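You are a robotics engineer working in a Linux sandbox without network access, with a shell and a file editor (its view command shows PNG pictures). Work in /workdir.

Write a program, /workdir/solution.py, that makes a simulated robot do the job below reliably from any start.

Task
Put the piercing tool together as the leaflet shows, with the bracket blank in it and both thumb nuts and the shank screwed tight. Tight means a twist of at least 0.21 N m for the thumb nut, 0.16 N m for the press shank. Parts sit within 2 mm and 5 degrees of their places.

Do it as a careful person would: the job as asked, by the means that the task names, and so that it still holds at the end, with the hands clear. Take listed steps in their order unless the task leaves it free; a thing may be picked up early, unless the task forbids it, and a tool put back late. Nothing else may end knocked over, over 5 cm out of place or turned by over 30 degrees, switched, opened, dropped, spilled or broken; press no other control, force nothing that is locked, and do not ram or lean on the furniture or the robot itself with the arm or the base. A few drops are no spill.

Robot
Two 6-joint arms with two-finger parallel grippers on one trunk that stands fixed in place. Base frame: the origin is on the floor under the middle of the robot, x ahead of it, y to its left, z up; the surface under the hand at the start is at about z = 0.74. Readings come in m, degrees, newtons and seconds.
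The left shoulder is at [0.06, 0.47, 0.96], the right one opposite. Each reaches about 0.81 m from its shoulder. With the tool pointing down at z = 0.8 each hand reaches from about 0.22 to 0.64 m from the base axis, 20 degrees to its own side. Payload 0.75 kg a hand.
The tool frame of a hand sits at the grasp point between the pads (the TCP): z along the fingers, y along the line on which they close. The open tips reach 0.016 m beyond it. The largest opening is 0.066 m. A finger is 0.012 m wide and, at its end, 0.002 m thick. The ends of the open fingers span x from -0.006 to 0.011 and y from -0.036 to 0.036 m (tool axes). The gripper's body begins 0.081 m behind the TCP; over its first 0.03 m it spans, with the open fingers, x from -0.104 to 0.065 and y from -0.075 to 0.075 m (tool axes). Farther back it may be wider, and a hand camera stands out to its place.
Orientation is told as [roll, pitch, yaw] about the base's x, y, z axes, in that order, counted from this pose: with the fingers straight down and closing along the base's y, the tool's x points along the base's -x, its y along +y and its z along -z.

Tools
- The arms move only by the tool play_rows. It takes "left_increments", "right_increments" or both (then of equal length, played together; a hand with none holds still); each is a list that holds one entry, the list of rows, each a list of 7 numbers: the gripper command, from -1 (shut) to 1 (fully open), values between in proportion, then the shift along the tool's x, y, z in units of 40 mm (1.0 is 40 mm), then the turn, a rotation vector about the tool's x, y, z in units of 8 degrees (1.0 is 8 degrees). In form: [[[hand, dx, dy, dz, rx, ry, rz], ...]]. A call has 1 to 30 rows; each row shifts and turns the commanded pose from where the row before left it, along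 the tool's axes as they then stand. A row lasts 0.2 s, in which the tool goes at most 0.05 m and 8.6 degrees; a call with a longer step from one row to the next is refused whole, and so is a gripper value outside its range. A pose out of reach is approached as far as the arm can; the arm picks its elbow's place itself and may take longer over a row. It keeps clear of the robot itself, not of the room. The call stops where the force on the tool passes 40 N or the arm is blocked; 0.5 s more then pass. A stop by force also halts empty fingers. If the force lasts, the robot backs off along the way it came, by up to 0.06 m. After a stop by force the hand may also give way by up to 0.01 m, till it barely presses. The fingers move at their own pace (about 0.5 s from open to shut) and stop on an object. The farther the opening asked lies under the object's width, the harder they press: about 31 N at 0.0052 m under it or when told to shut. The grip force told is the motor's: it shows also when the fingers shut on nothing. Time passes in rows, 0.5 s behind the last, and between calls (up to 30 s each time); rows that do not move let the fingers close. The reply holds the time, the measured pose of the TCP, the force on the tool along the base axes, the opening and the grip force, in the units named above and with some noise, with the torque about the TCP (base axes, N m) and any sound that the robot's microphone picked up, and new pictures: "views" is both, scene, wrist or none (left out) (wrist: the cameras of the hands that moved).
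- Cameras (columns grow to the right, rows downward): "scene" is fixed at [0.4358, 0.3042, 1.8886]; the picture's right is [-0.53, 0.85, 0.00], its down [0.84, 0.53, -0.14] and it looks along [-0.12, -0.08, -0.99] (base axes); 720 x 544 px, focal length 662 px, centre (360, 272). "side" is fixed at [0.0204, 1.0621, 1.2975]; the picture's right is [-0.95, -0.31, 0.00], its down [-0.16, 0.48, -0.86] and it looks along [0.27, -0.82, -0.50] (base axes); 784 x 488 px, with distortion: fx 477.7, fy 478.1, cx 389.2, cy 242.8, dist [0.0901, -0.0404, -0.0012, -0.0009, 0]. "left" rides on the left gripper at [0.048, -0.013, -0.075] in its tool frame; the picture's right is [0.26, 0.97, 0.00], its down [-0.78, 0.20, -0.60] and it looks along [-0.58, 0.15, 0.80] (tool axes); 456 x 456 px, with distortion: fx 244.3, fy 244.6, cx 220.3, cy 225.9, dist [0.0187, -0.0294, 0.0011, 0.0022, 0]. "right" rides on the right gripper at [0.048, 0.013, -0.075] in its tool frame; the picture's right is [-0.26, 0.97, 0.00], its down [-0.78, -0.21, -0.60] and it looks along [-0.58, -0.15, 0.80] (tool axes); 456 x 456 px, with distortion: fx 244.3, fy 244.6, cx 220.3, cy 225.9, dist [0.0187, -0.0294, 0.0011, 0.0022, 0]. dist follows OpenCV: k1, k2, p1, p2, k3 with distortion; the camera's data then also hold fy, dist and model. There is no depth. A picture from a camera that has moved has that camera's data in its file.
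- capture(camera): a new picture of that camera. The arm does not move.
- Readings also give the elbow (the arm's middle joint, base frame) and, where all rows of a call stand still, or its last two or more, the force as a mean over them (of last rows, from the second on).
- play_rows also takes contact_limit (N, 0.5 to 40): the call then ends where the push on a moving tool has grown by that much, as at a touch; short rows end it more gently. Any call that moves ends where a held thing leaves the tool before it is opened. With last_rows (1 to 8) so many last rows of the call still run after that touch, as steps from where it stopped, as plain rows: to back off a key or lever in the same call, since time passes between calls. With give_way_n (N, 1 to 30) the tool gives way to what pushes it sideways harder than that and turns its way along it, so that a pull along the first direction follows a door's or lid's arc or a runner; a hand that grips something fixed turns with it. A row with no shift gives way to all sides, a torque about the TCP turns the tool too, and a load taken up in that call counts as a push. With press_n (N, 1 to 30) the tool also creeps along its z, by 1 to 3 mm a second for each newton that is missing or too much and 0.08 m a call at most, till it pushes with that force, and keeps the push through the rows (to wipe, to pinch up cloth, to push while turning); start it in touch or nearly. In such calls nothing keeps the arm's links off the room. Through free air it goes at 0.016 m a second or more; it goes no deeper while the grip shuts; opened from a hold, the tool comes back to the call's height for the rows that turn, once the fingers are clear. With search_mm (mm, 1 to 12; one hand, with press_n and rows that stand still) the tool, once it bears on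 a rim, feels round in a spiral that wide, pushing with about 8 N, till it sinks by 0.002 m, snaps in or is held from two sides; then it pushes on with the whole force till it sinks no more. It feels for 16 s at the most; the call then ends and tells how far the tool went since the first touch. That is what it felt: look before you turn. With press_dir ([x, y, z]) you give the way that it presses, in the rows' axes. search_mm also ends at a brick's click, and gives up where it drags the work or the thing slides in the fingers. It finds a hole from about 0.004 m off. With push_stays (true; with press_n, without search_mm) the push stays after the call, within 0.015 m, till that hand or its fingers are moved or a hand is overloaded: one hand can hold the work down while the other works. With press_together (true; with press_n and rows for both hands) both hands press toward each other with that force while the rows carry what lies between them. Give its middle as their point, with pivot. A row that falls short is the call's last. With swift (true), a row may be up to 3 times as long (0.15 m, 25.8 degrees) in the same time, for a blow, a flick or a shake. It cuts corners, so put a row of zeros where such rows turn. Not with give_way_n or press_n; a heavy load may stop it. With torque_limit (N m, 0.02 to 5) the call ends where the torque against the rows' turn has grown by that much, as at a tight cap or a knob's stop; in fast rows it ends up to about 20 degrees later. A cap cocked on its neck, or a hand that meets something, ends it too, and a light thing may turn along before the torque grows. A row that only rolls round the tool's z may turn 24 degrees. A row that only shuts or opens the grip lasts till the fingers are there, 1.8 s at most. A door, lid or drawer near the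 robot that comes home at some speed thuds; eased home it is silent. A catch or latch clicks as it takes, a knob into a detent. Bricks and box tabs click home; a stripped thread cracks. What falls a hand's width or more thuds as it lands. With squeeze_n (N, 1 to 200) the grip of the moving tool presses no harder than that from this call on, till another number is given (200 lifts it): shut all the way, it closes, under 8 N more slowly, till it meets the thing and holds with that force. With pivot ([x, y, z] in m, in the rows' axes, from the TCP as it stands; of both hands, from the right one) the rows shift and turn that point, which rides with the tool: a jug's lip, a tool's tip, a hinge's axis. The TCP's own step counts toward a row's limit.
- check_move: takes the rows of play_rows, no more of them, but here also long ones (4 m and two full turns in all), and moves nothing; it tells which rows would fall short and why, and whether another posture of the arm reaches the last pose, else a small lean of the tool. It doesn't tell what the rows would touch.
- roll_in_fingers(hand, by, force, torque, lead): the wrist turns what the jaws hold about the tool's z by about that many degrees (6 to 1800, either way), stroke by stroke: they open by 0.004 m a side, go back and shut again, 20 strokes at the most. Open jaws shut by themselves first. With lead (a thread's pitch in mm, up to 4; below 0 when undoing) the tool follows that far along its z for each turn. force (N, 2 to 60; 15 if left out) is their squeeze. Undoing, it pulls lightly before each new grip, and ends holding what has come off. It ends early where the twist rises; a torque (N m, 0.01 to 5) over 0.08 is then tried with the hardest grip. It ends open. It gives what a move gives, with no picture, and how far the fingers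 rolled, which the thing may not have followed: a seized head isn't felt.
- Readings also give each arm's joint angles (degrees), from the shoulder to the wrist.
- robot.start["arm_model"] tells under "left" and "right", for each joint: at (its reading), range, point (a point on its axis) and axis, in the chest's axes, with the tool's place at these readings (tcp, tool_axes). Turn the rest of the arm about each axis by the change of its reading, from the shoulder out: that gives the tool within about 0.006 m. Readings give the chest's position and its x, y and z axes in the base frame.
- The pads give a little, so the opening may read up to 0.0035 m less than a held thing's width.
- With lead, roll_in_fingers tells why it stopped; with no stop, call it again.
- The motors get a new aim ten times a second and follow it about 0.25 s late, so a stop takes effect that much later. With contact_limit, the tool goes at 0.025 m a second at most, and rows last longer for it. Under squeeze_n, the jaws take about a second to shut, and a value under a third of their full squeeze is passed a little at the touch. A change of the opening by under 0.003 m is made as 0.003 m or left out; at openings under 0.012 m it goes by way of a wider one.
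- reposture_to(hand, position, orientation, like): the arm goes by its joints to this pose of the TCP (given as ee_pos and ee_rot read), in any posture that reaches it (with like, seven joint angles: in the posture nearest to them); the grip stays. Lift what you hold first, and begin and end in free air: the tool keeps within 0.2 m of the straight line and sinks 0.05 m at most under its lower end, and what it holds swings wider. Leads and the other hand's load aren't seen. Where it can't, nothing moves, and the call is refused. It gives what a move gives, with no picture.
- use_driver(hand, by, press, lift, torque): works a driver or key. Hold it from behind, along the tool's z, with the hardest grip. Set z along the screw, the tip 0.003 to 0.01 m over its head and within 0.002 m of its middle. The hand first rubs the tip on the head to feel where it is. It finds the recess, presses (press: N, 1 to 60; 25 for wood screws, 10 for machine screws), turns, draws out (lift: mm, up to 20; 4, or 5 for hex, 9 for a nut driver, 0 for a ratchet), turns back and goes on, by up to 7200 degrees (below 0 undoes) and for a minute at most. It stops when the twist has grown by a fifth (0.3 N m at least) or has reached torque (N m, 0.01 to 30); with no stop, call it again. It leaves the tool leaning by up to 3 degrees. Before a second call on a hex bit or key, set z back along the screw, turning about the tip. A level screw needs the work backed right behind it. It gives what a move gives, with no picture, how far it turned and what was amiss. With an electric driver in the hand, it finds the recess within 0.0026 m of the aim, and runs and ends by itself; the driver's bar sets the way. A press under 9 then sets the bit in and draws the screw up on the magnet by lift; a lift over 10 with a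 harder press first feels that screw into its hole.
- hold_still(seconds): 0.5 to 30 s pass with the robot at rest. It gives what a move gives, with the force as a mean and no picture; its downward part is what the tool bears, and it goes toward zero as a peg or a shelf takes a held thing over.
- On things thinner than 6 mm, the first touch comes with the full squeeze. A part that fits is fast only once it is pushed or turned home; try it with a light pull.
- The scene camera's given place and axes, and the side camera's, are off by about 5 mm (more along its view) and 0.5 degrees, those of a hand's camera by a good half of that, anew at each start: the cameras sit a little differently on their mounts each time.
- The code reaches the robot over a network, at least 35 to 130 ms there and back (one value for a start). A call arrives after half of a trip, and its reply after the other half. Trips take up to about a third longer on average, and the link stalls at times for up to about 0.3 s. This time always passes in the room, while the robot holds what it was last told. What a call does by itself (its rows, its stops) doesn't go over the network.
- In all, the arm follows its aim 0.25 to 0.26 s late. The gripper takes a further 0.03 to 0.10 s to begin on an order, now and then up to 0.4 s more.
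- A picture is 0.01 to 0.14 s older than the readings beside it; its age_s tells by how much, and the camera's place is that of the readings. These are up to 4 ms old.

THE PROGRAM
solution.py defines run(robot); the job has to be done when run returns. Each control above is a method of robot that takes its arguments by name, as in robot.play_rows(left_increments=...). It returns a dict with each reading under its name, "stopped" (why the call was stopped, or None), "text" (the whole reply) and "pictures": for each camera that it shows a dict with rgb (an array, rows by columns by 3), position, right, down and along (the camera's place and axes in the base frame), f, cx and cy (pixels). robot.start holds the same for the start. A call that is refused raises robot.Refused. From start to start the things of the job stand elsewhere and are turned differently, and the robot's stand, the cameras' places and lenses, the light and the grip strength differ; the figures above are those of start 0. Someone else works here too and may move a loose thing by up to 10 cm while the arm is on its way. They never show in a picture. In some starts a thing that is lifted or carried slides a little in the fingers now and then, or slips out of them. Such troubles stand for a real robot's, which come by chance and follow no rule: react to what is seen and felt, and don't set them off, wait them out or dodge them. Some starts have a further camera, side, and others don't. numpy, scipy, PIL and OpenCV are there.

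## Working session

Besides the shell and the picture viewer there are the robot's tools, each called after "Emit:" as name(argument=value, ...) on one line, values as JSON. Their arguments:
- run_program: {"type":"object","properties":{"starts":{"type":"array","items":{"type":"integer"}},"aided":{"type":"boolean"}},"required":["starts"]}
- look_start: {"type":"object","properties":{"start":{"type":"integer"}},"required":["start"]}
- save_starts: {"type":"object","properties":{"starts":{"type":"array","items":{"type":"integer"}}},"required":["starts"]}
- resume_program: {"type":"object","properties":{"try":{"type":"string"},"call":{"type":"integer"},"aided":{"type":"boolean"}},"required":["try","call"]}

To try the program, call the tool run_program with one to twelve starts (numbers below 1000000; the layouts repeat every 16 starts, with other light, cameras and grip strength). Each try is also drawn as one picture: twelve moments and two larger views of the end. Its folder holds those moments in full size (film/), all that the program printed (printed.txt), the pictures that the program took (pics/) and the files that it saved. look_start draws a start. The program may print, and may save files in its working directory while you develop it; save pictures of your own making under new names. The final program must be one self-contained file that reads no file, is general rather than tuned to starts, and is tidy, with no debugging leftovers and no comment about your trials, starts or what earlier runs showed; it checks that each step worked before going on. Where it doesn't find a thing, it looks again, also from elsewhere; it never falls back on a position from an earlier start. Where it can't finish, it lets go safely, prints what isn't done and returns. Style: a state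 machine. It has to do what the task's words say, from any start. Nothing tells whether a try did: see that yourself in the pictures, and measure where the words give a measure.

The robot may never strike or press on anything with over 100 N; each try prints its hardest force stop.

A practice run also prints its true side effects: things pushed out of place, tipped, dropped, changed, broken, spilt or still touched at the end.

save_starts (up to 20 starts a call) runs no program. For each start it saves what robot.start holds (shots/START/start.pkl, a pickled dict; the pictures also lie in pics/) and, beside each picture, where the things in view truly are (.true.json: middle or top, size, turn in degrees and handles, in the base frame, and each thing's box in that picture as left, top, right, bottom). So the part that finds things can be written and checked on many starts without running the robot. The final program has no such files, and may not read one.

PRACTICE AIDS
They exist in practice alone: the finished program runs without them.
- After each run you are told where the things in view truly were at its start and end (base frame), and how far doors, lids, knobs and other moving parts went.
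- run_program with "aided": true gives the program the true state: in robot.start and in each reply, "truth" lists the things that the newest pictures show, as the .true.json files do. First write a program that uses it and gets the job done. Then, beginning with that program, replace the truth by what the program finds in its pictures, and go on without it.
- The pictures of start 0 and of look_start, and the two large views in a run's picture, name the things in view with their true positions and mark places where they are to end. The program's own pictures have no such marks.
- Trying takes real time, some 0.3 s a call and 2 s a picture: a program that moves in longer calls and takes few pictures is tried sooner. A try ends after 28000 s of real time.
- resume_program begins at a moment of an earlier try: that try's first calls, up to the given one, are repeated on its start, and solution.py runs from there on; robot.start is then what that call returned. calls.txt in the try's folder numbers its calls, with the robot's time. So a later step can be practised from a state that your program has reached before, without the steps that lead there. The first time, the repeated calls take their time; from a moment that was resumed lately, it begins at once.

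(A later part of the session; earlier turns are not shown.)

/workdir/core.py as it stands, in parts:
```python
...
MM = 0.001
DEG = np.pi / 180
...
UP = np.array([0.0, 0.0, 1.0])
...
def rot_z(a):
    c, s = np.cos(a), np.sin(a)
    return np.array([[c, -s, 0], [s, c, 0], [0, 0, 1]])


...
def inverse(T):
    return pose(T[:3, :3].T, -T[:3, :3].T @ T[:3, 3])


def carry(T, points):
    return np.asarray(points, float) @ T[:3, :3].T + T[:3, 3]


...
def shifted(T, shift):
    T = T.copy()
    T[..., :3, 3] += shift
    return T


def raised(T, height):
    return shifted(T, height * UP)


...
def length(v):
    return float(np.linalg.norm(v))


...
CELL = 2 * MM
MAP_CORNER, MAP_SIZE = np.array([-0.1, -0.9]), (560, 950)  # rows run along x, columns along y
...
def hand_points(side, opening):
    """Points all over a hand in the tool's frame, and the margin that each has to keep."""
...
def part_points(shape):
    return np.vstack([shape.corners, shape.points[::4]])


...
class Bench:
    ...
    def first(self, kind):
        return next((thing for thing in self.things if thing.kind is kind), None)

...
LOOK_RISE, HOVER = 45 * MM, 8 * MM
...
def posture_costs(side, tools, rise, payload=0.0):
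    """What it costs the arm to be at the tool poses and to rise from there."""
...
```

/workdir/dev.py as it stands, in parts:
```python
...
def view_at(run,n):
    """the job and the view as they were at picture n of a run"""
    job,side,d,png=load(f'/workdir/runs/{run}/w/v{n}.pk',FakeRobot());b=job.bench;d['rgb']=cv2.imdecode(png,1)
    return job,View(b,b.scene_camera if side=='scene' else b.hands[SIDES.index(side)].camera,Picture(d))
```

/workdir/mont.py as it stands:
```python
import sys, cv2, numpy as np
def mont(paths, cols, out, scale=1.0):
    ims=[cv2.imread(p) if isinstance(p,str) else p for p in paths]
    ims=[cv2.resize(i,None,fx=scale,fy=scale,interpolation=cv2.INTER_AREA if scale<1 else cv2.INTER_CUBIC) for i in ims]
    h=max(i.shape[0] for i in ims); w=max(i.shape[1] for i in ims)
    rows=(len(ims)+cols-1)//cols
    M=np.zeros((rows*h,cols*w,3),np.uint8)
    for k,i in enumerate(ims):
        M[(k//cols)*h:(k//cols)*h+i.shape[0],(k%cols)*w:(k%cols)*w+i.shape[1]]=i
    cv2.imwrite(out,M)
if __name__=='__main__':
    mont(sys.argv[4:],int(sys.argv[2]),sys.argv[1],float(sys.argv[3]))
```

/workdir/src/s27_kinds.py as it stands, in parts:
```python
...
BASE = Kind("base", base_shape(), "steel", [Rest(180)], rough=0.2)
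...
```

```bash
cd /workdir; ls runs/045_start83/w | grep "^o" | tr '\n' ' '; cat m.py; cat src/s60_bench.py
```

```text
o117.jpg o120.jpg o122.jpg o125.jpg o129.jpg o133.jpg o136.jpg o145.jpg o149.jpg o152.jpg o154.jpg o157.jpg o161.jpg o164.jpg o166.jpg o168.jpg o172.jpg o176.jpg o180.jpg o193.jpg o197.jpg o200.jpg o202.jpg o205.jpg o209.jpg o212.jpg o214.jpg o216.jpg o220.jpg o223.jpg o229.jpg o232.jpg o235.jpg o239.jpg o242.jpg o247.jpg import sys,cv2,os
from mont import mont
# m.py cols scale item[:x0,y0,x1,y1] ...
if os.path.exists('v/a.png'): os.remove('v/a.png')
I=[]
for a in sys.argv[3:]:
    p,_,b=a.partition(':');i=cv2.imread(p if '.' in p else f'v/e{p}.png')
    if b: x0,y0,x1,y1=map(int,b.split(','));i=i[y0:y1,x0:x1]
    I.append(i)
mont(I,int(sys.argv[1]),'v/a.png',float(sys.argv[2]))
# ------------------------------------------------------------------ what is on the table

WALL = Shape(500).box(0, 100, -1500, 1500, 0, 1500)
PLAINLY_SEEN = 0.66  # of an outline
WORK_AREA = ((MAP_POINTS[..., 0] > 0.19) & (MAP_POINTS[..., 0] < 0.74) & (MAP_POINTS[..., 1] > -0.44)
             & (MAP_POINTS[..., 1] < 0.72))


class Thing(Frame):
    def __init__(self, room, kind, rest, place, shift, turn):
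        super().__init__(room, np.eye(4), np.zeros((6, 6)))
        self.kind = kind
        self.lay(room, rest, place, shift, turn)

    def lay(self, room, rest, place, shift, turn):
        """It rests on the table, within about shift (mm) and turn (degrees) of the place."""
        T = rest.at(*place)
        spread = spread_of(np.array([shift, shift, 0.15]), np.array([0.05, 0.05, turn if rest.period else 0]))
        self.put(room, T, carried_spread(lever(T[:3, 3] - [*place[:2], TABLE]), spread))
        self.rest, self.examined = rest, False

    @property
    def fallen(self):
        return self.rest not in self.kind.rests

    @property
    def place(self):
        return self.rest.place_of(self.pose)

    @property
    def middle(self):
        return carry(self.pose, self.kind.shape.middle)

    def doubt(self, other):
        """The standard deviation of its position relative to another frame."""
        return np.sqrt(np.trace(carried_spread(self.seen_from(other)[1][:3], self.belief.spread)))


def guesses_about(thing):
    """The kinds, rests and places that a thing on the table may truly have."""
    for kind in KINDS[3:]:
        if kind.colour == thing.kind.colour and 0.45 < kind.shape.radius / thing.kind.shape.radius < 2.2:
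            stride = 30 * DEG if kind.shape.radius < 40 * MM else np.pi
            for rest in kind.rests:
                for yaw in thing.place[2] + (wrapped(np.arange(0, rest.period - DEG, stride), rest.period) if rest.period else np.zeros(1)):
                    yield kind, rest, (*(thing.middle - carry(rest.at(0, 0, yaw), kind.shape.middle))[:2], yaw)


class View:
    """A picture with the camera that took it; it holds as long as that camera stays where it is."""

    def __init__(self, bench, camera, picture):
        self.bench, self.belief, self.camera, self.picture = bench, bench.belief, camera, picture
        self.hand = camera.parent if isinstance(camera.parent, Hand) else None
        self.fingers = [(finger_shape(self.hand.opening), self.hand.pose, 1.5 * MM)] if self.hand else []

    def _hiding(self, bodies):
        def hidden(points):
            found = np.zeros(len(points), bool)
            for shape, T, margin in bodies:
                change = inverse(T) @ camera
                ahead = np.nonzero(~found)[0]
                found[ahead] = shape.hides(carry(change, points[ahead]), change[:3, 3], margin)
            return found

        camera = self.camera.pose
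        return hidden

    def _in_front_of(self, thing):
        """The bodies that may hide a part of the thing."""
        eye, bodies = self.camera.pose[:3, 3], self.fingers + self.bench.robot_bodies(self.hand)
        ray = thing.middle - eye
        for other in self.bench.things:
            way = other.middle - eye
            apart = length(way - ray * np.clip(way @ ray / (ray @ ray), 0, 1))
            if other is not thing and apart < other.kind.shape.radius + thing.kind.shape.radius:
                bodies.append((other.kind.shape, other.pose, -0.7 * MM))
        return bodies

    def fit(self, thing, jump=0, stand_in_for=None):
        """The thing's outline, sought as far away as it is in doubt or may have jumped (in its parent's axes)."""
        expected, rows = thing.seen_from(self.camera)
        turned = axes_change(self.camera.pose[:3, :3].T @ thing.parent.pose[:3, :3])
        spread = carried_spread(rows, self.belief.spread) + thing.kind.roughness
        wide = spread + carried_spread(turned, jump + np.zeros((6, 6)))
        outline = fit_outline(self.picture, thing.kind.shape, expected, wide, self._hiding(self._in_front_of(stand_in_for or thing)))
        if outline:
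            outline.jumped = self._evidence(outline, wide) - self._evidence(outline, spread) > 4
        return outline

    @staticmethod
    def _evidence(outline, spread):
        mix = np.eye(6) + spread @ outline.information
        return 0.5 * (outline.pull @ np.linalg.solve(mix, spread @ outline.pull) - np.linalg.slogdet(mix)[1])

    def accept(self, frame, outline, roughness, alone=False):
        blur = np.linalg.inv(np.eye(6) + outline.information @ roughness)
        self.belief.update(frame.seen_from(self.camera)[1], blur @ outline.information, blur @ outline.pull, frame if alone else None)

    def observe(self, thing, jump=0, least_share=0.0):
        """Improves the belief by this sight of the thing: True if it was seen, False if missed, None if out of view."""
        outline, least_share = self.fit(thing, jump), max(least_share, thing.kind.least_share)
        if outline is None:
            return None
        if outline.share < least_share:
            return False
        if outline.jumped:
            unmoved = self.fit(thing)
            if unmoved and unmoved.share >= least_share and unmoved.explained > outline.explained - 8:
                outline = unmoved
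            else:
                thing.loosen(jump)
        self.accept(thing, outline, thing.kind.roughness)
        return True

    def shows_bore(self, seat):
        """Whether the dark bore of a bush is where it is when that sits home; its rim alone looks like that of the empty seat."""
        grid = np.arange(-30, 31) * 0.25 * MM
        face = np.dstack([*np.meshgrid(grid, grid), np.full((61, 61), BUSH.shape.corners[:, 2].max())])
        light = np.log(self.picture.sample(self.picture.tones[..., 0], self.picture.project(carry(inverse(self.camera.pose) @ seat, face))) + 8)
        light, steps = cv2.blur(light, (7, 7)), np.round(ring(0, 0, 0, 18, 10)[:, :2]).astype(int)
        contrast = np.min([np.roll(light, step, (0, 1)) for step in steps], 0) - light
        return contrast[np.hypot(*np.meshgrid(grid, grid)) < 1.3 * MM].max() > 0.8

    def observe_fingers(self):
        """Learns how the camera sits on the hand."""
        fingers, roughness = Frame(self.hand, np.eye(4), np.zeros((6, 6))), spread_of(0.15, 0.1)
        expected, rows = fingers.seen_from(self.camera)
        outline = fit_outline(self.picture, self.fingers[0][0], expected,
                              carried_spread(rows, self.belief.spread) + roughness, self._hiding([]))
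        if outline and outline.share > 0.5:
            self.accept(fingers, outline, roughness)
        self.belief.remove(fingers)


class Bench:
    """All that the program knows: the hands, the things and the bare parts of the table."""

    def __init__(self, robot):
        self.robot, self.belief = robot, Belief()
        self.room = Room(self.belief)
        self.hands = [Hand(robot, side, self.belief) for side in SIDES]
        self.scene_camera = Frame(self.room, Picture(robot.start["pictures"]["scene"]).told_pose, spread_of(6, 0.5))
        self.cameras = [(camera, camera.local, self.belief.spread_of(camera)) for camera in [self.scene_camera] + [hand.camera for hand in self.hands]]
        self.things = []
        self.clear_map()

    def clear_map(self):
        """Drops what was believed about the table's top and the loose things on it."""
        for thing in self.loose():
            self.forget(thing)
        self.top = np.zeros(MAP_SIZE, bool)
        self.unseen = WORK_AREA.copy()
        self.strange = np.zeros(MAP_SIZE, bool)

    def start_afresh(self):
        """Drops all that was believed about the things and about the errors of arms and cameras."""
        for thing in list(self.things):
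            self.forget(thing)
        for hand in self.hands:
            hand.unlearn()
        for camera, mount, spread in self.cameras:
            camera.put(camera.parent, mount, spread)
        self.clear_map()

    def first(self, kind):
        return next((thing for thing in self.things if thing.kind is kind), None)

    def fitted(self, kind):
        base = self.first(BASE)
        return base if kind is BASE else next(thing for thing in self.things if thing.kind is kind and thing.parent is base)

    def seat_of(self, step):
        base = self.first(BASE)
        host = next((thing for thing in self.things if thing.kind is step.host and thing.parent is base), None)
        return host.pose @ step.seat if host else base.pose @ step.place

    def loose(self):
        return [thing for thing in self.things if thing.parent is self.room and thing.kind not in (BASE, LEAFLET)]

    def forget(self, thing):
        self.things.remove(thing)
        self.belief.remove(thing)

    def robot_bodies(self, but=None):
        return [(TRUNK, np.eye(4), 8 * MM)] + [(arm_shape(hand.side, hand.true_joints), np.eye(4), 8 * MM)
                                               for hand in self.hands if hand is not but]

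    def obstacles(self, but=None, steps=()):
        """What a hand has to keep clear of, now or when those steps are done too."""
        widths = self.top.sum(1)
        far_edge = MAP_POINTS[widths > widths.max() / 3, 0, 0].max(initial=0.66) - 8 * MM
        bodies = [(TRUNK, np.eye(4), 0.0), (WALL, pose(p=(far_edge, 0, 0)), 0.0)]
        bodies += [(step.kind.shape, self.first(BASE).pose @ step.place, 0.0) for step in steps]
        for thing in self.things:
            if thing is not but and not isinstance(thing.parent, Hand):
                margin = 10 * MM if thing.kind is LEAFLET else 2 * MM if thing in self.loose() else 0.0
                bodies.append((thing.kind.shape, thing.pose, margin))
        return Obstacles(bodies)

    def note_touch(self, thing, host, gap):
        """The held thing is felt to rest on the host, though it was believed to be gap over it."""
        information = np.array([[1 / (0.5 * MM) ** 2]])
        self.belief.update(thing.seen_from(host)[1][2:3], information, -gap * information[0])

    def look(self, hand):
        return View(self, hand.camera, hand.capture())

    def look_from_above(self):
        return View(self, self.scene_camera, Picture(self.robot.capture(camera="scene")["pictures"]["scene"]))

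    def survey(self, view):
        """Forgets the loose things that are seen to be gone and notes what else the view shows on the table."""
        if not self.first(BASE):  # what was taken for loose things may be bits of it
            for thing in self.loose():
                self.forget(thing)
        loose = self.loose()
        screens = self.robot_bodies(view.hand) + [(shape, T, 12 * MM) for shape, T, _ in view.fingers]
        screens += [(thing.kind.shape, thing.pose, 14 * MM if thing.kind is LEAFLET else 4 * MM)
                    for thing in self.things if thing not in loose]
        table = TableView(view.picture, view.camera.pose, screens)
        free = table.known.copy()
        for thing in loose:
            shape, reach = thing.kind.shape, 4 * MM + 2 * thing.doubt(view.camera)
            if table.shows(shape, thing.pose) and table.bare(shape, thing.pose, reach):
                self.forget(thing)
            else:
                free &= ~table.silhouette(shape, thing.pose, reach)
        once = [kind for kind in (BASE, LEAFLET) if self.first(kind)]
        for find in table.search([kind for kind in KINDS if kind not in once], free):
            self._note(find, table, view)
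            free &= ~table.silhouette(find.kind.shape, find.pose, 8 * MM)
        self.top |= table.top
        self.unseen &= ~table.in_sight
        self.strange = np.where(table.known, free & (table.matter > 0.5), self.strange)

    def _note(self, find, table, view):
        kind, (x, y, yaw) = find.kind, find.place
        if kind in TWINS:
            kind = TOP_PLATE if table.lightness(kind.shape, find.pose) > 0.18 else PUNCH_PLATE
        if kind is BASE:
            yaw = wrapped(yaw + 90 * DEG, np.pi) - 90 * DEG
        turn = np.clip(2.5 * MM / kind.shape.radius / DEG, 2, 7)
        thing = Thing(self.room, kind, kind.rests[find.kind.rests.index(find.rest)], (x, y, yaw), 3.5, turn)
        self.things.append(thing)
        if kind in (BASE, LEAFLET):  # these are found while the cameras' errors are still unknown
            shift = np.hypot(8, thing.doubt(view.camera) / MM)
            thing.lay(self.room, thing.rest, thing.place, shift, shift / 6)
            if kind is BASE and not view.observe(thing, least_share=PLAINLY_SEEN):
                self.forget(thing)

    def examine(self, view, thing):
        """Tells what a loose thing is and how it rests, of all that is alike from afar; returns whether it was seen there."""
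        if not thing.examined:
            rivals = []
            for kind, rest, place in guesses_about(thing):
                rival = Thing(self.room, kind, rest, place, 4, 5)
                outline = view.fit(rival, stand_in_for=thing)
                self.belief.remove(rival)
                if outline and outline.share > max(kind.least_share, 0 if rest is thing.rest else 0.5):
                    rivals.append((outline.worth, kind, rest, rest.place_of(view.camera.pose @ outline.pose)))
            if rivals:
                _, thing.kind, rest, place = max(rivals, key=lambda rival: rival[0])
                thing.lay(self.room, rest, place, 2, 3)
        thing.examined = bool(view.observe(thing, spread_of(np.array([4, 4, 0]), np.array([0, 0, 4 * (thing.rest.period > 0)]))))
        return thing.examined
```

```bash
cd /workdir; R=runs/045_start83/w; python m.py 3 0.5 $R/o200.jpg $R/o202.jpg $R/o205.jpg $R/o212.jpg $R/o214.jpg $R/o216.jpg
```

```text
(no output)
```

View /workdir/v/a.png

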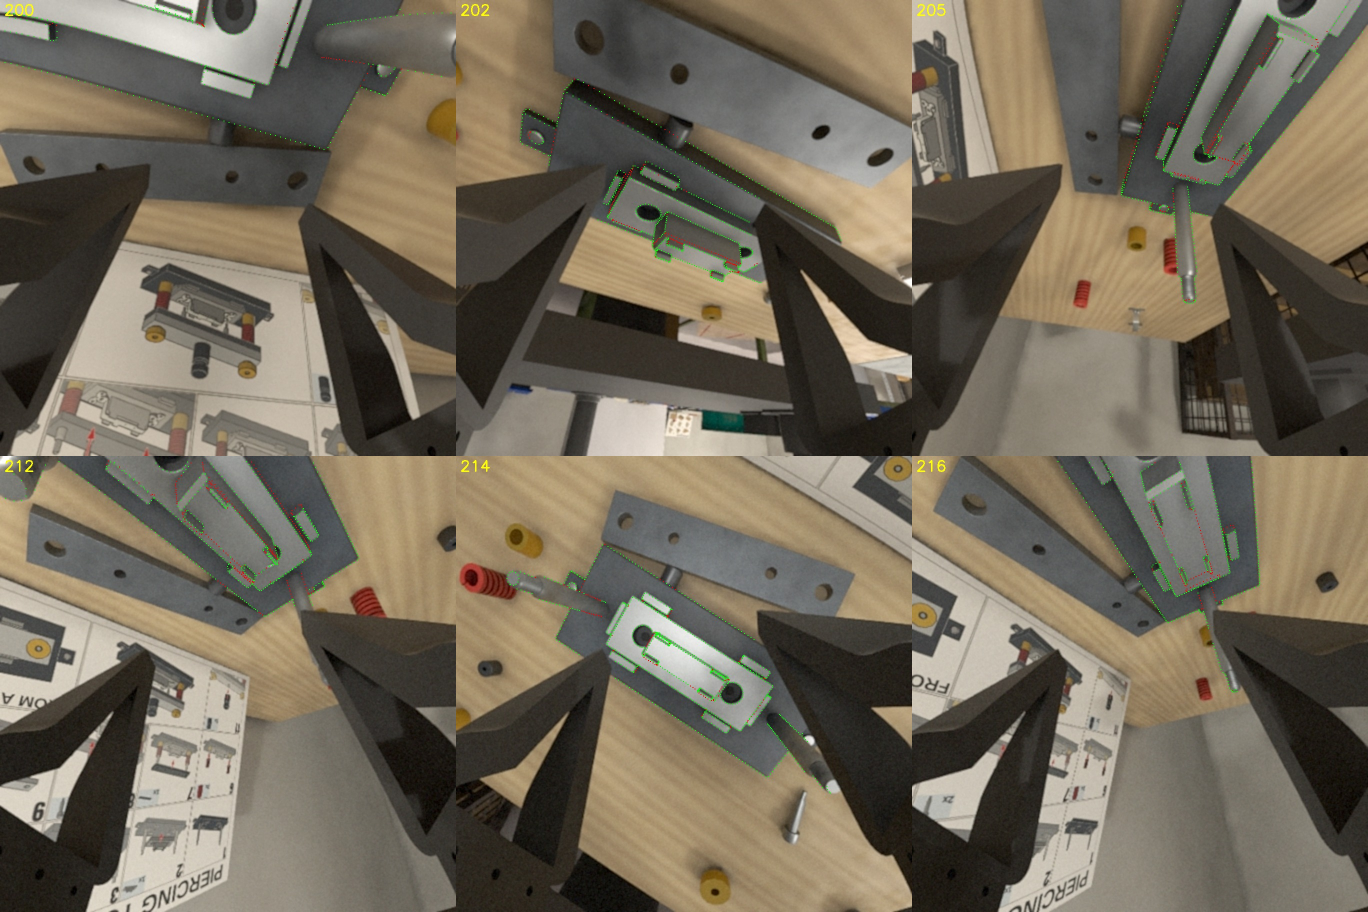

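```bash
cd /workdir; cat src/s70_moves.py
```

```text
# ------------------------------------------------------------------ moving a hand

class Trouble(Exception):
    """Something did not go as it should."""


class Route:
    """Finds a way for a hand and what it holds through free air: straight up, across and straight down."""
    ROOMY = 22 * MM

    def __init__(self, bench, hand):
        self.hand, self.obstacles = hand, bench.obstacles()
        self.points = hand_points(hand.side, hand.opening)[0]
        if hand.held:
            self.points = np.vstack([self.points, carry(hand.held.local, part_points(hand.held.kind.shape))])

    def gaps(self, tools):
        """How far the hand stays from the known things, and from the height of things that may have been moved."""
        points = carry_all(tools, self.points)
        gaps = np.minimum(self.obstacles.gaps(points), points[..., 2] - TABLE - 20 * MM).min(1)
        return np.minimum(gaps, room_by_trunk(self.hand.side, tools) + 8 * MM)

    def _column(self, T, extra):
        """The joints from T straight up till there is room, and extra beyond that, as far as the arm reaches."""
        tools = np.array([raised(T, height) for height in np.arange(0, 0.3, 0.01)])
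        joints = joints_for(self.hand.side, tools)
        within_reach = np.append(np.isfinite(strain(joints[1:])), False).argmin()
        roomy = np.append(self.gaps(tools) >= self.ROOMY, True).argmax()
        return joints[:min(within_reach, roomy + int(extra / 0.01)) + 1]

    def rise(self):
        """Takes the hand straight up till there is room; returns whether it got there."""
        hand, column = self.hand, self._column(self.hand.pose, 0)
        if len(column) > 1:
            hand.follow([q - hand.joint_errors(q) for q in column[1:]], 10 * MM)
        return miss(hand, tool_at(hand.side, column[-1]))[2] < 14 * MM

    def _across(self, first, last, pull):
        """From first to last by way of postures that are drawn in towards the shoulder by that share."""
        drawn_in = [q + pull * np.array([0, -5 * DEG - q[1], 100 * DEG - q[2], -q[3], 80 * DEG - q[4], 0]) for q in (first, last)]
        corners = [first, *drawn_in, last]
        return np.vstack([first] + [np.linspace(a, b, int(np.abs(b - a).max() / (2 * DEG)) + 2)[1:] for a, b in zip(corners, corners[1:])])

    def to(self, T):
        """The readings along the best way to the tool pose T."""
        hand, best = self.hand, (np.inf, None)
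        utmost = np.clip(joints_for(hand.side, T), LOWEST_JOINTS - 2 * DEG, HIGHEST_JOINTS + 2 * DEG)
        if length(between(tool_at(hand.side, utmost), T)[:3]) > 3 * MM:
            raise Trouble("the " + hand.side + " hand cannot reach there")
        for extra in (0, 0.04, 0.1):
            up, down = self._column(hand.pose, extra), self._column(T, extra)[::-1]
            up[0] = hand.true_joints
            for pull in (0, 0.2, 0.5, 1):
                across = self._across(up[-1], down[0], pull)
                tools = np.array([tool_at(hand.side, q) for q in across])
                gaps, way = self.gaps(tools), np.linalg.norm(np.diff(tools[:, :3, 3], axis=0), axis=1)
                cost = 0.01 * (len(up) + len(down)) + (way + 0.002) @ (1 + 60 * np.clip(1 - gaps[1:] / self.ROOMY, 0, 1) ** 2)
                if cost < best[0] and gaps.min() >= min(11 * MM, gaps[0], gaps[-1]) - 3 * MM:
                    best = cost, np.vstack([up, across, down])
        if best[1] is None:
            raise Trouble("no free way for the " + hand.side + " hand")
        return np.array([q - hand.joint_errors(q) for q in best[1][1:-1]] + [hand.reading_at(T)])


def travel(bench, hand, T):
    stopped = hand.follow(Route(bench, hand).to(T))
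    if stopped:
        raise Trouble(stopped)


def glide(hand, T, pace=15 * MM):
    stopped = hand.follow(hand.line_to(T, hand.business_end), pace)
    if stopped:
        raise Trouble(stopped)


def miss(hand, T):
    """How far the hand's business end is from where it would be with the tool at T."""
    return carry(T, hand.business_end) - carry(hand.pose, hand.business_end)


def settle(hand, T, tolerance, slack=1.5 * MM, tries=5):
    """Goes to T again until the hand is within the tolerance sideways and within the slack of its height."""
    for _ in range(tries):
        off = miss(hand, T)
        if length(off[:2]) < tolerance and abs(off[2]) < slack and length(between(hand.pose, T)[3:]) < 1.5 * DEG:
            return True
        glide(hand, T)
    return False


def lower(hand, T, stride, push):
    """Goes down to T in strides, unless something holds the hand up with about that push; returns the way left."""
    bias, lag = hand.bias, push * hand.softness()
    due = left = -miss(hand, T)[2]
    while left > 0.9 * MM and left - due < lag:
        due = max(due - stride, min(due - 1.5 * MM, 0), left - lag - stride / 2)
        glide(hand, raised(T, due), stride / 2.5)
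        hand.bias, left = bias, -miss(hand, T)[2]
    return left


def comes_up(hand, pull):
    """Whether the hand rises with what it holds under about that pull."""
    bias, start = hand.bias, hand.pose
    for height in np.arange(2 * MM, pull * hand.softness() + 3.6 * MM, 1.5 * MM):
        glide(hand, raised(start, height))
        hand.bias = bias
        if hand.pose[2, 3] - start[2, 3] > 2.5 * MM:
            return True
    hand.relax()
    return False


def drag_nearer(bench, hand, limit):
    """Draws the held part along the table, by the freest way, to where its load on the shoulder is within the limit."""
    route, inward, rivals = Route(bench, hand), (SHOULDER[hand.side] - hand.pose[:3, 3]) * [1, 1, 0], []
    for turn in np.arange(-60, 61, 15) * DEG:
        way = rot_z(turn) @ inward / length(inward)
        tools = np.array([shifted(hand.pose, distance * way) for distance in np.arange(0, 0.15, 0.005)])
        count = np.append(shoulder_load(joints_for(hand.side, tools[:-1]), hand.payload) < limit, True).argmax() + 1
        gap = route.obstacles.gaps(carry_all(tools[count // 3:count], route.points)).min()
        rivals.append((min(gap, 12 * MM) - count * 0.2 * MM, tools[count - 1]))
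    hand.payload = 0.5 * hand.held.kind.weight
    glide(hand, max(rivals, key=lambda rival: rival[0])[1], 6 * MM)
    hand.hold(hand.held)


def way_into_the_open(bench, hand, thing):
    """The shift along the table that gives the thing most room, and that it and the hand on it are free to make."""
    obstacles, rivals = bench.obstacles(but=thing), []
    part, fingers = carry(thing.pose, part_points(thing.kind.shape)), carry(hand.pose, hand_points(hand.side, hand.opening)[0])
    for turn in np.arange(0, 360, 20) * DEG:
        way = rot_z(turn) @ [35 * MM, 0, 0]
        tool, shifts = shifted(hand.pose, way)[None], np.linspace(0.2, 1, 5)[:, None, None] * way
        gaps = obstacles.gaps(part + shifts)
        tightest = np.minimum(np.minimum(gaps.min(1), obstacles.gaps(fingers + shifts).min(1)), 3 * MM)
        on_table = bench.top[tuple(np.round((thing.middle + 1.7 * way)[:2] / CELL - MAP_CORNER / CELL).astype(int))]
        room = gaps[-1].mean() + gaps[-1].min() + 2 * tightest.sum() + min(room_by_trunk(hand.side, tool)[0], FAR_ENOUGH)
        room += obstacles.gaps((thing.middle + way + 0.1 * UP)[None], 0.12)[0]
        rivals.append((room + on_table - 2 * MM * posture_costs(hand.side, tool, LOOK_RISE)[0], way))
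    return max(rivals, key=lambda rival: rival[0])[1]


def room_to_turn(bench, hand, tool_at_angle, thing):
    """The angles between which the open hand may turn to and fro round the thing without touching anything."""
    tools = np.array([tool_at_angle(angle) for angle in np.arange(-34, 35) * 10 * DEG])
    q = joints_for(hand.side, tools)
    q = q - hand.joint_errors(q[34])
    free = free_to_turn(hand.side, tools, q, bench.obstacles(but=thing), thing.kind.grip.to_take,
                        min(32 * DEG, q[34, 2] - 3 * DEG), max(LIFTING_LIMIT, shoulder_load(q[34], 0) + 0.1))
    return -10 * DEG * np.append(free[33::-1], False).argmin(), 10 * DEG * np.append(free[35:], False).argmin()


def likeliest_hole(misses):
    """Where to aim next, as a shift from the believed seat, when the part has met the rim at those shifts."""
    grid = np.arange(-3, 3.01, 0.25) * MM
    shifts = np.stack(np.meshgrid(grid, grid, [0]), -1).reshape(-1, 3)
    chance = (1 + (shifts ** 2).sum(1) / (1.2 * MM) ** 2) ** -2
    for missed in misses:
        chance *= 1 - 0.7 * np.exp(-((shifts - missed)[:, :2] ** 2).sum(1) / (0.8 * MM) ** 2)
    return shifts[chance.argmax()]


def park(bench, hand, outward=90 * DEG):
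    """Folds the arm and swings it so far out to its own side."""
    R = rot_z(outward if hand.side == "left" else -outward)
    T = pose(R @ TOOL_DOWN, SHOULDER[hand.side] + R @ [0.25, 0, 0.08])
    away = length(miss(hand, T)) > 40 * MM
    if away:
        travel(bench, hand, T)
    if away or not hand.aim_known:
        hand.reset_aim()


def viewpoint(bench, hand, point, distance, shunned, slant):
    """A tool pose, unlike the shunned ones, from which the camera sees the point past the fingers at about that slant."""
    mount = hand.camera.local
    sight = mount[:3, :3] @ [0, -0.37, 0.93]
    tools, costs = [], []
    for yaw in np.arange(0, 360, 15) * DEG:
        for pitch in np.array([-45, -30, -15, 0, 15, 30]) * DEG:
            R = rot_z(yaw) @ rot_y(pitch) @ TOOL_DOWN
            for stretch in (1, 1.25, 1.5):
                tools.append(pose(R, point - R @ (mount[:3, 3] + stretch * distance * sight)))
                costs.append(3 * (stretch - 1) + 2 * (1 + 3 * slant) * (np.arccos(-(R @ sight)[2]) - slant) ** 2)
    tools = np.array(tools)
    costs = costs + posture_costs(hand.side, tools, 10 * MM)
    eyes = tools[:, :3] @ mount[:, 3]
    costs += 5 * np.any([thing.kind.shape.hides(carry(inverse(thing.pose), eyes), carry(inverse(thing.pose), point), 2 * MM)
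                         for thing in bench.things], 0)
    for other in shunned:
        costs += 4 * np.exp(2 * (np.einsum("nij,ij->n", tools[:, :3, :3], other[:3, :3]) - 3))
    possible = np.nonzero(np.isfinite(costs))[0]
    if len(possible):
        possible = possible[Route(bench, hand).gaps(tools[possible]) > 20 * MM]
    return tools[possible[costs[possible].argmin()]] if len(possible) else None
```

```bash
cd /workdir; cat src/s65_plan.py; cat src/s55_clear.py
```

```text
# ------------------------------------------------------------------ planning how a part gets to its seat

LOOK_RISE, HOVER = 45 * MM, 8 * MM
COST_OF_A_STOP, STEEPEST = 4.0, 56 * DEG


def spins(kind, upright):
    """The turns about its own axis that leave a part as it is, and its y axis level."""
    angles = np.arange(0, 360, 15) if kind.round and upright else [0] if kind.period > np.pi else [0, 180]
    return np.array([pose(rot_z(angle * DEG)) for angle in angles])


def skewed(tools, point, angle):
    """The tool poses, turned about the vertical through that point of theirs."""
    turned = pose(rot_z(angle)) @ tools
    turned[..., :3, 3] += (tools - turned)[..., :3, :] @ [*point, 1]
    return turned


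def posture_costs(side, tools, rise, payload=0.0):
    """What it costs the arm to be at the tool poses and to rise from there."""
    q = joints_for(side, tools)
    cost = strain(q) + strain(joints_for(side, raised(tools, rise)))
    cost += 3 * np.clip(shoulder_load(q, payload) - LIFTING_LIMIT + 0.7, 0, None) ** 2
    slant = np.arccos(np.clip(-tools[..., 2, 2], -1, 1))
    cost += (slant / (32 * DEG)) ** 2 + (np.maximum(slant - STEEPEST, 0) / (1.5 * DEG)) ** 2
    return np.where(slant > STEEPEST + 8 * DEG, np.inf, cost)


def holding_costs(side, tools, rise, payload, obstacles, opening, least=0.5 * MM):
    cost = posture_costs(side, tools, rise, payload)
    possible = np.isfinite(cost)
    if possible.any():
        cost[possible] += obstacles.crowding(side, opening, tools[possible], least)
    return cost


def aiming_costs(side, tools):
    """An arm that is stretched out is unsteady, and a camera that looks flat misjudges how far away things are."""
    bend = joints_for(side, tools)[..., 2] - ELBOW_STRAIGHT
    steepness = np.maximum(-tools[..., 2, :3] @ [-0.5, 0, 0.87], 0.3)
    return 0.25 / np.sin(np.clip(bend, 5 * DEG, 90 * DEG)) ** 2 + 0.5 * (1 / steepness ** 2 - 1)


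def free_to_turn(side, tools, q, obstacles, opening, least_bend=32 * DEG, most_load=LIFTING_LIMIT):
    """Whether the open hand may pass through each of a round of tool poses, with the joints q, as it turns a screw."""
    points = hand_points(side, opening)[0]
    free = np.minimum(q - LOWEST_JOINTS, HIGHEST_JOINTS - q).min(-1) > 3 * DEG
    free &= (np.abs(q - np.roll(q, 1, -2)).max(-1) < np.pi) & (q[..., 2] > least_bend) & (shoulder_load(q, 0) < most_load)
    if free.any():
        free[free] = obstacles.gaps(carry_all(tools[free], points[points[:, 2] < 0]), 12 * MM).min(1) > 6 * MM
    return free


class Leg:
    """One carry: the hand takes the part, turned by spin, at a grasp of the grip; to its seat, or to a stop (rest, place) on the table."""

    def __init__(self, thing, hand, spin, skew, grip, grasp, stop, cost):
        self.thing, self.hand, self.spin, self.skew, self.grip, self.grasp = thing, hand, spin, skew, grip, grasp
        self.stop, self.cost = stop, cost
        self.origin = thing.rest, thing.place

    @property
    def tool(self):
        """The tool's pose on the part where that lies."""
        return skewed(self.thing.pose @ self.spin @ self.grasp, self.grip.pad, self.skew)

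    @property
    def pivoted(self):
        """Whether the part has turned so far in the fingers that it needs a new grip."""
        return length(between(self.thing.local @ self.grasp, np.eye(4))[3:]) > 12 * DEG

    @property
    def hold(self):
        """The tool's pose on the part when that rests on the table, which lays a pivoted part flat again."""
        return self.grasp if self.pivoted else inverse(self.thing.local)


class Planner:
    """Finds the cheapest way of a loose part to a step's seat, if need be with stops on the table for a new grip.

    The earlier steps are those that are still to be done before this one. A hold is a hand with one grasp.
    """

    def __init__(self, bench, thing, step, failures=(), earlier=()):
        self.bench, self.thing, self.step, self.kind, self.failures = bench, thing, step, thing.kind, failures
        self.obstacles = bench.obstacles(thing)
        self.later_obstacles = bench.obstacles(thing, earlier) if earlier else self.obstacles

    def table_costs(self, side, tools, grip, obstacles=None):
        return holding_costs(side, tools, LOOK_RISE, self.kind.weight, obstacles or self.obstacles, grip.to_take)

    def _spins(self, rest):
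        return spins(self.kind, rest.period == 0)

    def _for_each_hold(self, costs_of, grips=None):
        return np.concatenate([costs_of(side, grip) for side in SIDES for grip in grips or self.kind.grips])

    def seat_costs(self, side, grip, grasps, least_gap=1 * MM):
        """For each grasp and each turn of the part on its seat."""
        step = self.step
        tools = raised(self.bench.seat_of(step) @ spins(self.kind, True) @ grasps[:, None], step.drop)
        rise = step.entry + HOVER - step.drop
        cost = holding_costs(side, tools, rise, self.kind.weight, self.later_obstacles, grip.to_let_go, least_gap)
        entering, possible = raised(tools, step.entry - step.drop), np.isfinite(cost)
        cost += aiming_costs(side, entering)
        if self.kind is BUSH and possible.any():  # a post stands between the shut fingers
            cost[possible] += self.later_obstacles.crowding(side, grip.width, entering[possible], least_gap)
        along_base = tools[..., :3, 0] @ self.bench.first(BASE).pose[:3, 0]
        if self.kind is BUSH:  # the camera belongs over the die's block, which only the fingers' steeper flank clears
            cost[along_base * step.seat[0, 3] > 0] = np.inf
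            cost += (tilt_of(tools) / (12 * DEG)) ** 2
        elif self.kind.round:  # looking along the base, the camera cannot tell how far along it the hand is
            cost += 1.5 * along_base ** 2
        if step.torque:
            q = joints_for(side, tools)
            free = free_to_turn(side, raised(tools, 3.5 * MM - step.drop), q, self.later_obstacles, grip.to_take)
            ahead, behind = (np.cumprod([np.roll(free, way * k, 1) for k in range(1, 9)], 0).sum(0) for way in (1, -1))
            cost += 12 / (1 + ahead) + 60 / (2 + ahead + behind) - 4.6  # short strokes are slow; a short first one may miss the thread
            cost += 4 * (tilt_of(tools) > 1 * DEG) + (q[..., 5] + np.pi) / (2 * np.pi)
        return cost + (tilt_of(tools) / (32 * DEG)) ** 2

    def _ways_to_take(self):
        """The part's spins as it lies, each also with the hand askew, which the shutting fingers then set right."""
        skews = (0, 14 * DEG, -14 * DEG) if self.thing.rest.period and self.kind.weight < 2 else (0,)
        return [(spin, skew) for skew in skews for spin in self._spins(self.thing.rest)]

    def _taking_costs(self, obstacles, grips=None):
        """For each hold and each way to take the part."""
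        def costs_of(side, grip):
            tools = np.stack([skewed(self.thing.pose @ spin @ grip.tools, grip.pad, skew) for spin, skew in ways], 1)
            costs = self.table_costs(side, tools, grip, obstacles) + 3 * (grip is not self.kind.grip)
            costs += [4 * bool(skew) for _, skew in ways]
            for failed in self.failures:
                alike = np.einsum("...ij,ij->...", tools[..., :3, :3], failed[:3, :3]) > 1 + 2 * np.cos(20 * DEG)
                costs += 1.5 * (alike & (np.linalg.norm(tools[..., :3, 3] - failed[:3, 3], axis=-1) < 40 * MM))
            return costs

        ways = self._ways_to_take()
        return self._for_each_hold(costs_of, grips)

    def _stops(self):
        """The rests and places where the part has room on bare table, and what each costs."""
        clear = cv2.erode((self.bench.top & ~self.bench.unseen).astype(np.uint8), disc(24 * MM)) > 0
        strange = cv2.morphologyEx(self.bench.strange.astype(np.uint8), cv2.MORPH_OPEN, disc(4 * MM))
        clear &= cv2.dilate(strange, disc(14 * MM)) == 0
        spots = [(x, y) for x in np.arange(0.215, 0.56, 0.022) for y in np.arange(-0.2, 0.46, 0.022)]
        stops, costs = [], []
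        for rest in [rest for rest in self.kind.rests if np.isfinite(rest.toll)]:
            places = [(x, y, yaw) for x, y in spots for yaw in np.arange(0, rest.period + 1e-9, rest.period / 12 or 1)[:12]]
            points = carry_all(np.array([rest.at(*place) for place in places]), part_points(self.kind.shape)[::2])
            cells = np.round((points[..., :2] - MAP_CORNER) / CELL).astype(int)
            on_table = np.nonzero(clear[cells[..., 0], cells[..., 1]].all(1))[0]
            gaps = self.obstacles.gaps(points[on_table]).min(1) if len(on_table) else []
            for k, gap in zip(on_table, gaps):
                if gap > 6 * MM:
                    stops.append((rest, places[k]))
                    failed = sum(length(tool[:2, 3] - places[k][:2]) < 50 * MM for tool in self.failures)
                    by_trunk = max(0.0, 0.29 - places[k][0]) / 0.04
                    way = length(self.thing.middle[:2] - places[k][:2]) / 0.3
                    costs.append(COST_OF_A_STOP + rest.toll + 1.5 * (1 - gap / FAR_ENOUGH) ** 2 + by_trunk + failed + way)
        return stops, np.array(costs)

    def _holds_at(self, stops, costs_of):
        """What each hold costs at each of the stops, which have one rest."""
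        poses = np.array([rest.at(*place) for rest, place in stops])[:, None] @ self._spins(stops[0][0])
        return self._for_each_hold(lambda side, grip: costs_of(side, poses @ grip.tools[:, None, None], grip).min(2)).T

    def _by_way_of_stops(self, taking, seating, at_once):
        """The costs of finishing from each hold, and the first stop on the best way; None where that goes at once to the seat."""
        stops, stop_costs = self._stops()
        if not stops:
            return at_once, None
        groups = [[stop for stop in stops if stop[0] is rest] for rest in self.kind.rests]
        holds = np.vstack([self._holds_at(group, lambda side, tools, _: posture_costs(side, tools, LOOK_RISE, self.kind.weight))
                           for group in groups if group])
        checked = set()
        while True:
            finishing, choices = seating, []
            for straight in (seating, at_once):
                leaving = holds + finishing
                through = holds + (leaving.min(1) + stop_costs)[:, None]
                choices.append((np.where(through.min(0) < straight, through.argmin(0), -1), leaving))
                finishing = np.minimum(straight, through.min(0))
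            hold, way = (taking + finishing).argmin(), []
            for first_stops, leaving in reversed(choices):
                if first_stops[hold] < 0:
                    break
                way.append(first_stops[hold])
                hold = leaving[way[-1]].argmin()
            if checked.issuperset(way) or np.isinf((taking + finishing).min()):
                return finishing, stops[way[0]] if way else None
            for k in set(way) - checked:
                holds[k] = self._holds_at([stops[k]], functools.partial(self.table_costs, obstacles=self.later_obstacles))[0]
                checked.add(k)

    def way_out(self, leg):
        """A stop that is cheap to reach for the part in the hand; if there is none, the place where it was taken."""
        stops, costs = self._stops()
        for k, (rest, place) in enumerate(stops):
            costs[k] += posture_costs(leg.hand.side, rest.at(*place) @ self._spins(rest) @ leg.hold, LOOK_RISE, self.kind.weight).min()
        for k in np.argsort(costs)[:200]:
            if np.isfinite(self.stop_pose(leg, stops[k])[0]):
                return stops[k]
        return leg.origin

    def stop_pose(self, leg, stop):
        """What it costs to set down the held part at a stop, and the part's pose there."""
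        rest, place = stop
        poses = rest.at(*place) @ self._spins(rest)
        costs = self.table_costs(leg.hand.side, raised(poses @ leg.hold, 3 * MM), leg.grip)
        return costs.min(), poses[costs.argmin()]

    def _cheapest_leg(self, by_way, finishing, stop, grips):
        costs = by_way.min(1) + finishing
        best = costs.argmin()
        if np.isinf(costs[best]):
            return None
        hand, grip, grasp = [(hand, grip, grasp) for hand in self.bench.hands for grip in grips for grasp in grip.tools][best]
        return Leg(self.thing, hand, *self._ways_to_take()[by_way[best].argmin()], grip, grasp, stop, costs[best])

    def _first_leg(self, by_way, early):
        seating = self._for_each_hold(lambda side, grip: self.seat_costs(side, grip, grip.tools).min(1) if grip.fits
                                      else np.full(len(grip.tools), np.inf))
        taking, finishing, stop = by_way.min(1), seating + (np.inf if early else 0), None
        if (taking + finishing).min() > taking.min() + seating.min() + COST_OF_A_STOP:
            finishing, stop = self._by_way_of_stops(taking, seating, finishing)
        return self._cheapest_leg(by_way, finishing, stop, self.kind.grips)

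    def first_leg(self):
        """The first carry of the cheapest way, else a hold by which to slide the part to a better place; None if there is neither."""
        leg = self._first_leg(self._taking_costs(self.obstacles), False)
        if leg is None:
            grips = [self.kind.ends or Press(self.kind.shape, self.thing.rest)]
            return self._cheapest_leg(self._taking_costs(self.obstacles, grips), 100.0, None, grips)
        return leg

    def early_leg(self):
        """A carry to a stop now, if the earlier steps would bar the way to the part where it lies; else None."""
        later = self._taking_costs(self.later_obstacles)
        if later.min() < 2.5:
            return None
        now = self._taking_costs(self.obstacles)
        if later.min() <= now.min() + 1.5:
            return None
        early, late = self._first_leg(now, True), self._first_leg(later, False)
        return early if early and (late is None or early.cost < late.cost - 1) else None


# ------------------------------------------------------------------ keeping clear of things

FAR_ENOUGH = 30 * MM


def lattice(first, second, *counts):
    """Points all through the solid between two rectangles."""
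    u, v, w = (grid.reshape(-1, 1) for grid in np.meshgrid(*[np.linspace(0, 1, n) for n in counts]))
    a, b, c, d = first[:, None] * (1 - w) + second[:, None] * w
    return ((a * (1 - u) + b * u) * (1 - v) + (d * (1 - u) + c * u) * v) * MM


def hand_points(side, opening):
    """Points all over a hand in the tool's frame, and the margin that each has to keep."""
    y, camera = opening / MM / 2, -13 if side == "left" else 13
    fingers, body = [], []
    for s in (1, -1):
        knuckle = rectangle(-20, 18, s * (y + 4.9), s * (y + 25.3), -35)
        fingers.append(lattice(rectangle(-1.9, 8.4, s * y, s * (y + 2.5), 16.5), knuckle, 3, 2, 10))
        body.append(lattice(rectangle(-26, 28, s * (y + 9), s * (y + 28), -48),
                            rectangle(-28, 15, s * (y + 9), s * (y + 32), -75), 4, 2, 3))
    for (x0, x1, y0, y1, z0, z1), counts in (((-37, 30, -75, 75, -81, -81), (7, 11, 1)),
                                             ((38, 65, camera - 10, camera + 10, -68, -90), (3, 3, 2)),
                                             ((-113, -60, -22, 22, -96, -134), (4, 4, 2)),
                                             ((-38, 30, -35, 35, -110, -230), (2, 3, 5))):
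        body.append(lattice(rectangle(x0, x1, y0, y1, z0), rectangle(x0, x1, y0, y1, z1), *counts))
    fingers, body = np.vstack(fingers), np.vstack(body)
    return np.vstack([fingers, body]), np.concatenate([np.zeros(len(fingers)), np.full(len(body), 3 * MM)])


def part_points(shape):
    return np.vstack([shape.corners, shape.points[::4]])


def carry_all(poses, points):
    return (points @ poses[:, :3, :3].transpose(0, 2, 1) + poses[:, None, :3, 3]).astype(np.float32)


def room_by_trunk(side, tools):
    """How far the hand stays from where the robot holds it off its trunk, which it does as if the fingers were open."""
    points = hand_points(side, WIDEST)[0]
    ahead, above = (tools[:, axis, :3] @ points.T + tools[:, axis, 3:] - TRUNK.corners[:, axis].max() for axis in (0, 2))
    return np.hypot(np.maximum(ahead, 0), np.maximum(above, 0)).min(1) - 15 * MM


class Obstacles:
    """Solids, each continued straight down to the table: what is clear of them can be reached from above."""

    def __init__(self, bodies):
        self.groups = []
        for shape, T, margin in bodies:
            solids = []
            for corners, _ in shape.solids:
                tops = carry(T, corners)
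                planes = ConvexHull(np.vstack([tops, tops * [1, 1, 0]])).equations
                solids.append((np.unique(planes.round(6), axis=0) - [0, 0, 0, margin]).astype(np.float32))
            corners = carry(T, shape.corners)
            self.groups.append(((corners.min(0) - margin) * [1, 1, 0], corners.max(0) + margin, solids))

    def gaps(self, points, far=FAR_ENOUGH):
        """The distance of each point from the nearest solid, told up to far."""
        flat = points.reshape(-1, 3)
        gaps, least, most = np.full(len(flat), far, np.float32), flat.min(0) - far, flat.max(0) + far
        x, y, z = np.ascontiguousarray(flat.T)
        for low, high, solids in self.groups:
            if (low < most).all() and (high > least).all():
                near = np.nonzero((z < high[2] + far) & (x > low[0] - far) & (x < high[0] + far)
                                  & (y > low[1] - far) & (y < high[1] + far))[0]
                close = flat[near].T
                gaps[near] = np.min([gaps[near]] + [(planes[:, :3] @ close + planes[:, 3:]).max(0) for planes in solids], 0)
        return gaps.reshape(points.shape[:-1])

    def crowding(self, side, opening, tools, least=0.5 * MM):
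        """What it costs to have the hand at each of the poses: infinity where it keeps less than the least gap."""
        points, margins = hand_points(side, opening)
        points = carry_all(tools, points)
        gaps, by_trunk = self.gaps(points, 12 * MM), room_by_trunk(side, tools)
        closeness = np.maximum(1 - (gaps - margins) / (8 * MM), 0) ** 2
        over_table = (points[..., 2] - TABLE - 2.5 * margins).min(1)
        costs = 2 * closeness.max(1) ** 2 + 0.1 * closeness.sum(1) + 4 * np.maximum(1 - by_trunk / (12 * MM), 0) ** 2
        return np.where((gaps.min(1) < least) | (over_table < 0.3 * MM) | (by_trunk < 0), np.inf, costs)
```

```bash
cd /workdir; cat > t_x.py <<'EOF'
import dev
from dev import *
dev.log=lambda *a:None
job,view=view_at('045_start83',136)
b=job.bench;hand=job.leg.hand;thing=job.leg.thing
B=inverse(b.first(BASE).pose)
print([ (t.kind.name,(carry(B,t.middle)*1e3).round()) for t in b.things if length(t.middle-thing.middle)<.2])
T=raised(job.leg.tool,5*MM)
obstacles=b.obstacles(but=thing)
part, fingers = carry(thing.pose, part_points(thing.kind.shape)), carry(T, hand_points(hand.side, hand.opening)[0])
for turn in np.arange(0, 360, 20) * DEG:
    way = rot_z(turn) @ [35 * MM, 0, 0]
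    tool, shifts = shifted(T, way)[None], np.linspace(0.2, 1, 5)[:, None, None] * way
    gaps = obstacles.gaps(part + shifts)
    tightest = np.minimum(np.minimum(gaps.min(1), obstacles.gaps(fingers + shifts).min(1)), 3 * MM)
    on_table = b.top[tuple(np.round((thing.middle + 1.7 * way)[:2] / CELL - MAP_CORNER / CELL).astype(int))]
    print((B[:3,:3]@way*1e3).round(),gaps[-1].mean()*1e3,gaps[-1].min()*1e3,tightest*1e3,on_table,obstacles.gaps((thing.middle + way + 0.1 * UP)[None], 0.12)[0]*1e3,posture_costs(hand.side, tool, LOOK_RISE)[0])
EOF
python t_x.py; grep -n "class Press" -A22 src/s27_kinds.py src/s25_parts.py
```

```text
[('base', array([-0.,  0., 59.])), ('punch plate', array([-23.,  86.,   5.])), ('die plate', array([ 0.,  1., 37.])), ('brass spacer', array([-180.,   12.,   10.])), ('die bush', array([-6., 58.,  8.]))]
[-0. 35.  0.] -4.1053133 -11.960359 [ -4.9 -11.4 -12.  -12.  -12. ] True 77.752655 0.6135282541153343
[-12.  33.   0.] -4.095825 -11.959396 [ -4.9 -11.5 -12.  -12.  -12. ] True 77.759636 0.02268496805135372
[-23.  27.   0.] -4.106852 -11.972548 [ -4.2 -10.2 -12.  -12.  -12. ] True 74.529755 6.787508275549404e-07
[-30.  17.   0.] -3.4564838 -11.967945 [ -2.7  -7.2 -11.6 -12.  -12. ] True 65.17 6.787508275549404e-07
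[-35.   6.   0.] -0.30807903 -10.5760355 [ -0.6  -3.1  -5.6  -8.1 -10.6] True 53.722157 6.787508275549404e-07
[-34.  -6.  -0.] 0.81741583 -2.2584078 [ 1.8  1.5  0.3 -1.  -2.3] True 51.966 6.787508275549404e-07
[-30. -18.  -0.] -2.829533 -13.094237 [  0.5  -3.   -6.6 -10.  -13.1] True 51.94386 6.787508275549404e-07
[-22. -27.  -0.] -7.7348256 -17.412655 [ -1.3  -6.7 -12.  -16.3 -17.4] True 51.921967 6.787508275549404e-07
[-12. -33.  -0.] -9.441388 -17.427568 [ -2.5  -9.1 -15.1 -17.4 -17.4] True 51.902966 6.787508275549404e-07
[  0. -35.  -0.] -10.0110445 -17.435358 [ -2.9  -9.8 -16.  -17.4 -17.4] True 51.889137 6.787508275549404e-07
[ 12. -33.  -0.] -9.402087 -17.435087 [ -2.5  -9.1 -15.1 -17.4 -17.4] True 51.88216 6.787508275549404e-07
[ 23. -27.  -0.] -7.6333084 -17.426783 [ -1.3  -6.6 -11.8 -16.1 -17.4] True 51.882866 6.787508275549404e-07
[ 30. -17.  -0.] -2.526804 -12.669218 [  0.6  -2.9  -6.3  -9.6 -12.7] True 51.891182 6.787508275549404e-07
[35. -6. -0.] 7.1933856 -1.7750937 [ 2.9  1.7  0.6 -0.6 -1.8] True 51.906097 0.01730655762880369
[34.  6.  0.] 7.457379 2.7049532 [2.1 2.3 2.4 2.6 2.7] True 54.149014 0.5643821575717833
[30. 18.  0.] 0.50921595 -9.207059 [-0.3 -2.6 -4.8 -7.  -9.2] True 65.545364 2.1490641703342717
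[22. 27.  0.] -3.2168205 -11.972187 [ -2.4  -6.8 -11.  -12.  -12. ] True 74.808365 inf
[12. 33.  0.] -4.1096215 -11.975316 [ -4.   -9.9 -12.  -12.  -12. ] True 77.73883 2.2244001570769747
src/s27_kinds.py:54:class Press(Grip):
src/s27_kinds.py-55-    """Nearly shut fingers on the top of a resting part, astride it where it lies on its round side."""
src/s27_kinds.py-56-
src/s27_kinds.py-57-    def __init__(self, shape, rest):
src/s27_kinds.py-58-        corners = carry(rest.pose, shape.corners)
src/s27_kinds.py-59-        top, radius = corners[:, 2].max(), (abs(rest.pose[2, 2]) < 0.2) * np.ptp(corners[:, 2]) / 2 / MM
src/s27_kinds.py-60-        axis = (*corners[corners[:, 2] > top - 1 * MM, :2].mean(0), top - radius * MM)
src/s27_kinds.py-61-        frames = [inverse(rest.pose) @ pose(rot_z(yaw * DEG) @ rot_exp(np.array([roll * DEG, 0, 0])), axis)
src/s27_kinds.py-62-                  for yaw in ((0, 180) if rest.period else (0,)) for roll in (0, 20, -20)]
src/s27_kinds.py-63-        super().__init__(1.1 * radius, radius, 0, radius, leans=(0, 20, -20, 35, -35), frames=frames, fits=False)
src/s27_kinds.py-64-        self.to_take = self.to_let_go = self.width
src/s27_kinds.py-65-
src/s27_kinds.py-66-
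src/s27_kinds.py-67-class Kind:
src/s27_kinds.py-68-    """A kind of thing; least_share of its outline has to be seen, and its shape is right to within rough (mm).
src/s27_kinds.py-69-
src/s27_kinds.py-70-    Its other grip is for awkward places; by its ends it can be drawn nearer.
src/s27_kinds.py-71-    """
src/s27_kinds.py-72-
src/s27_kinds.py-73-    def __init__(self, name, shape, colour, rests, grip=None, other_grip=None, ends=None, weight=0.0, least_share=0.5, rough=0.15):
src/s27_kinds.py-74-        self.name, self.shape, self.colour, self.rests = name, shape, colour, rests
src/s27_kinds.py-75-        self.grip, self.grips, self.ends = grip, [grip, other_grip] if other_grip else [grip], ends
src/s27_kinds.py-76-        self.weight, self.least_share = weight, least_share
```

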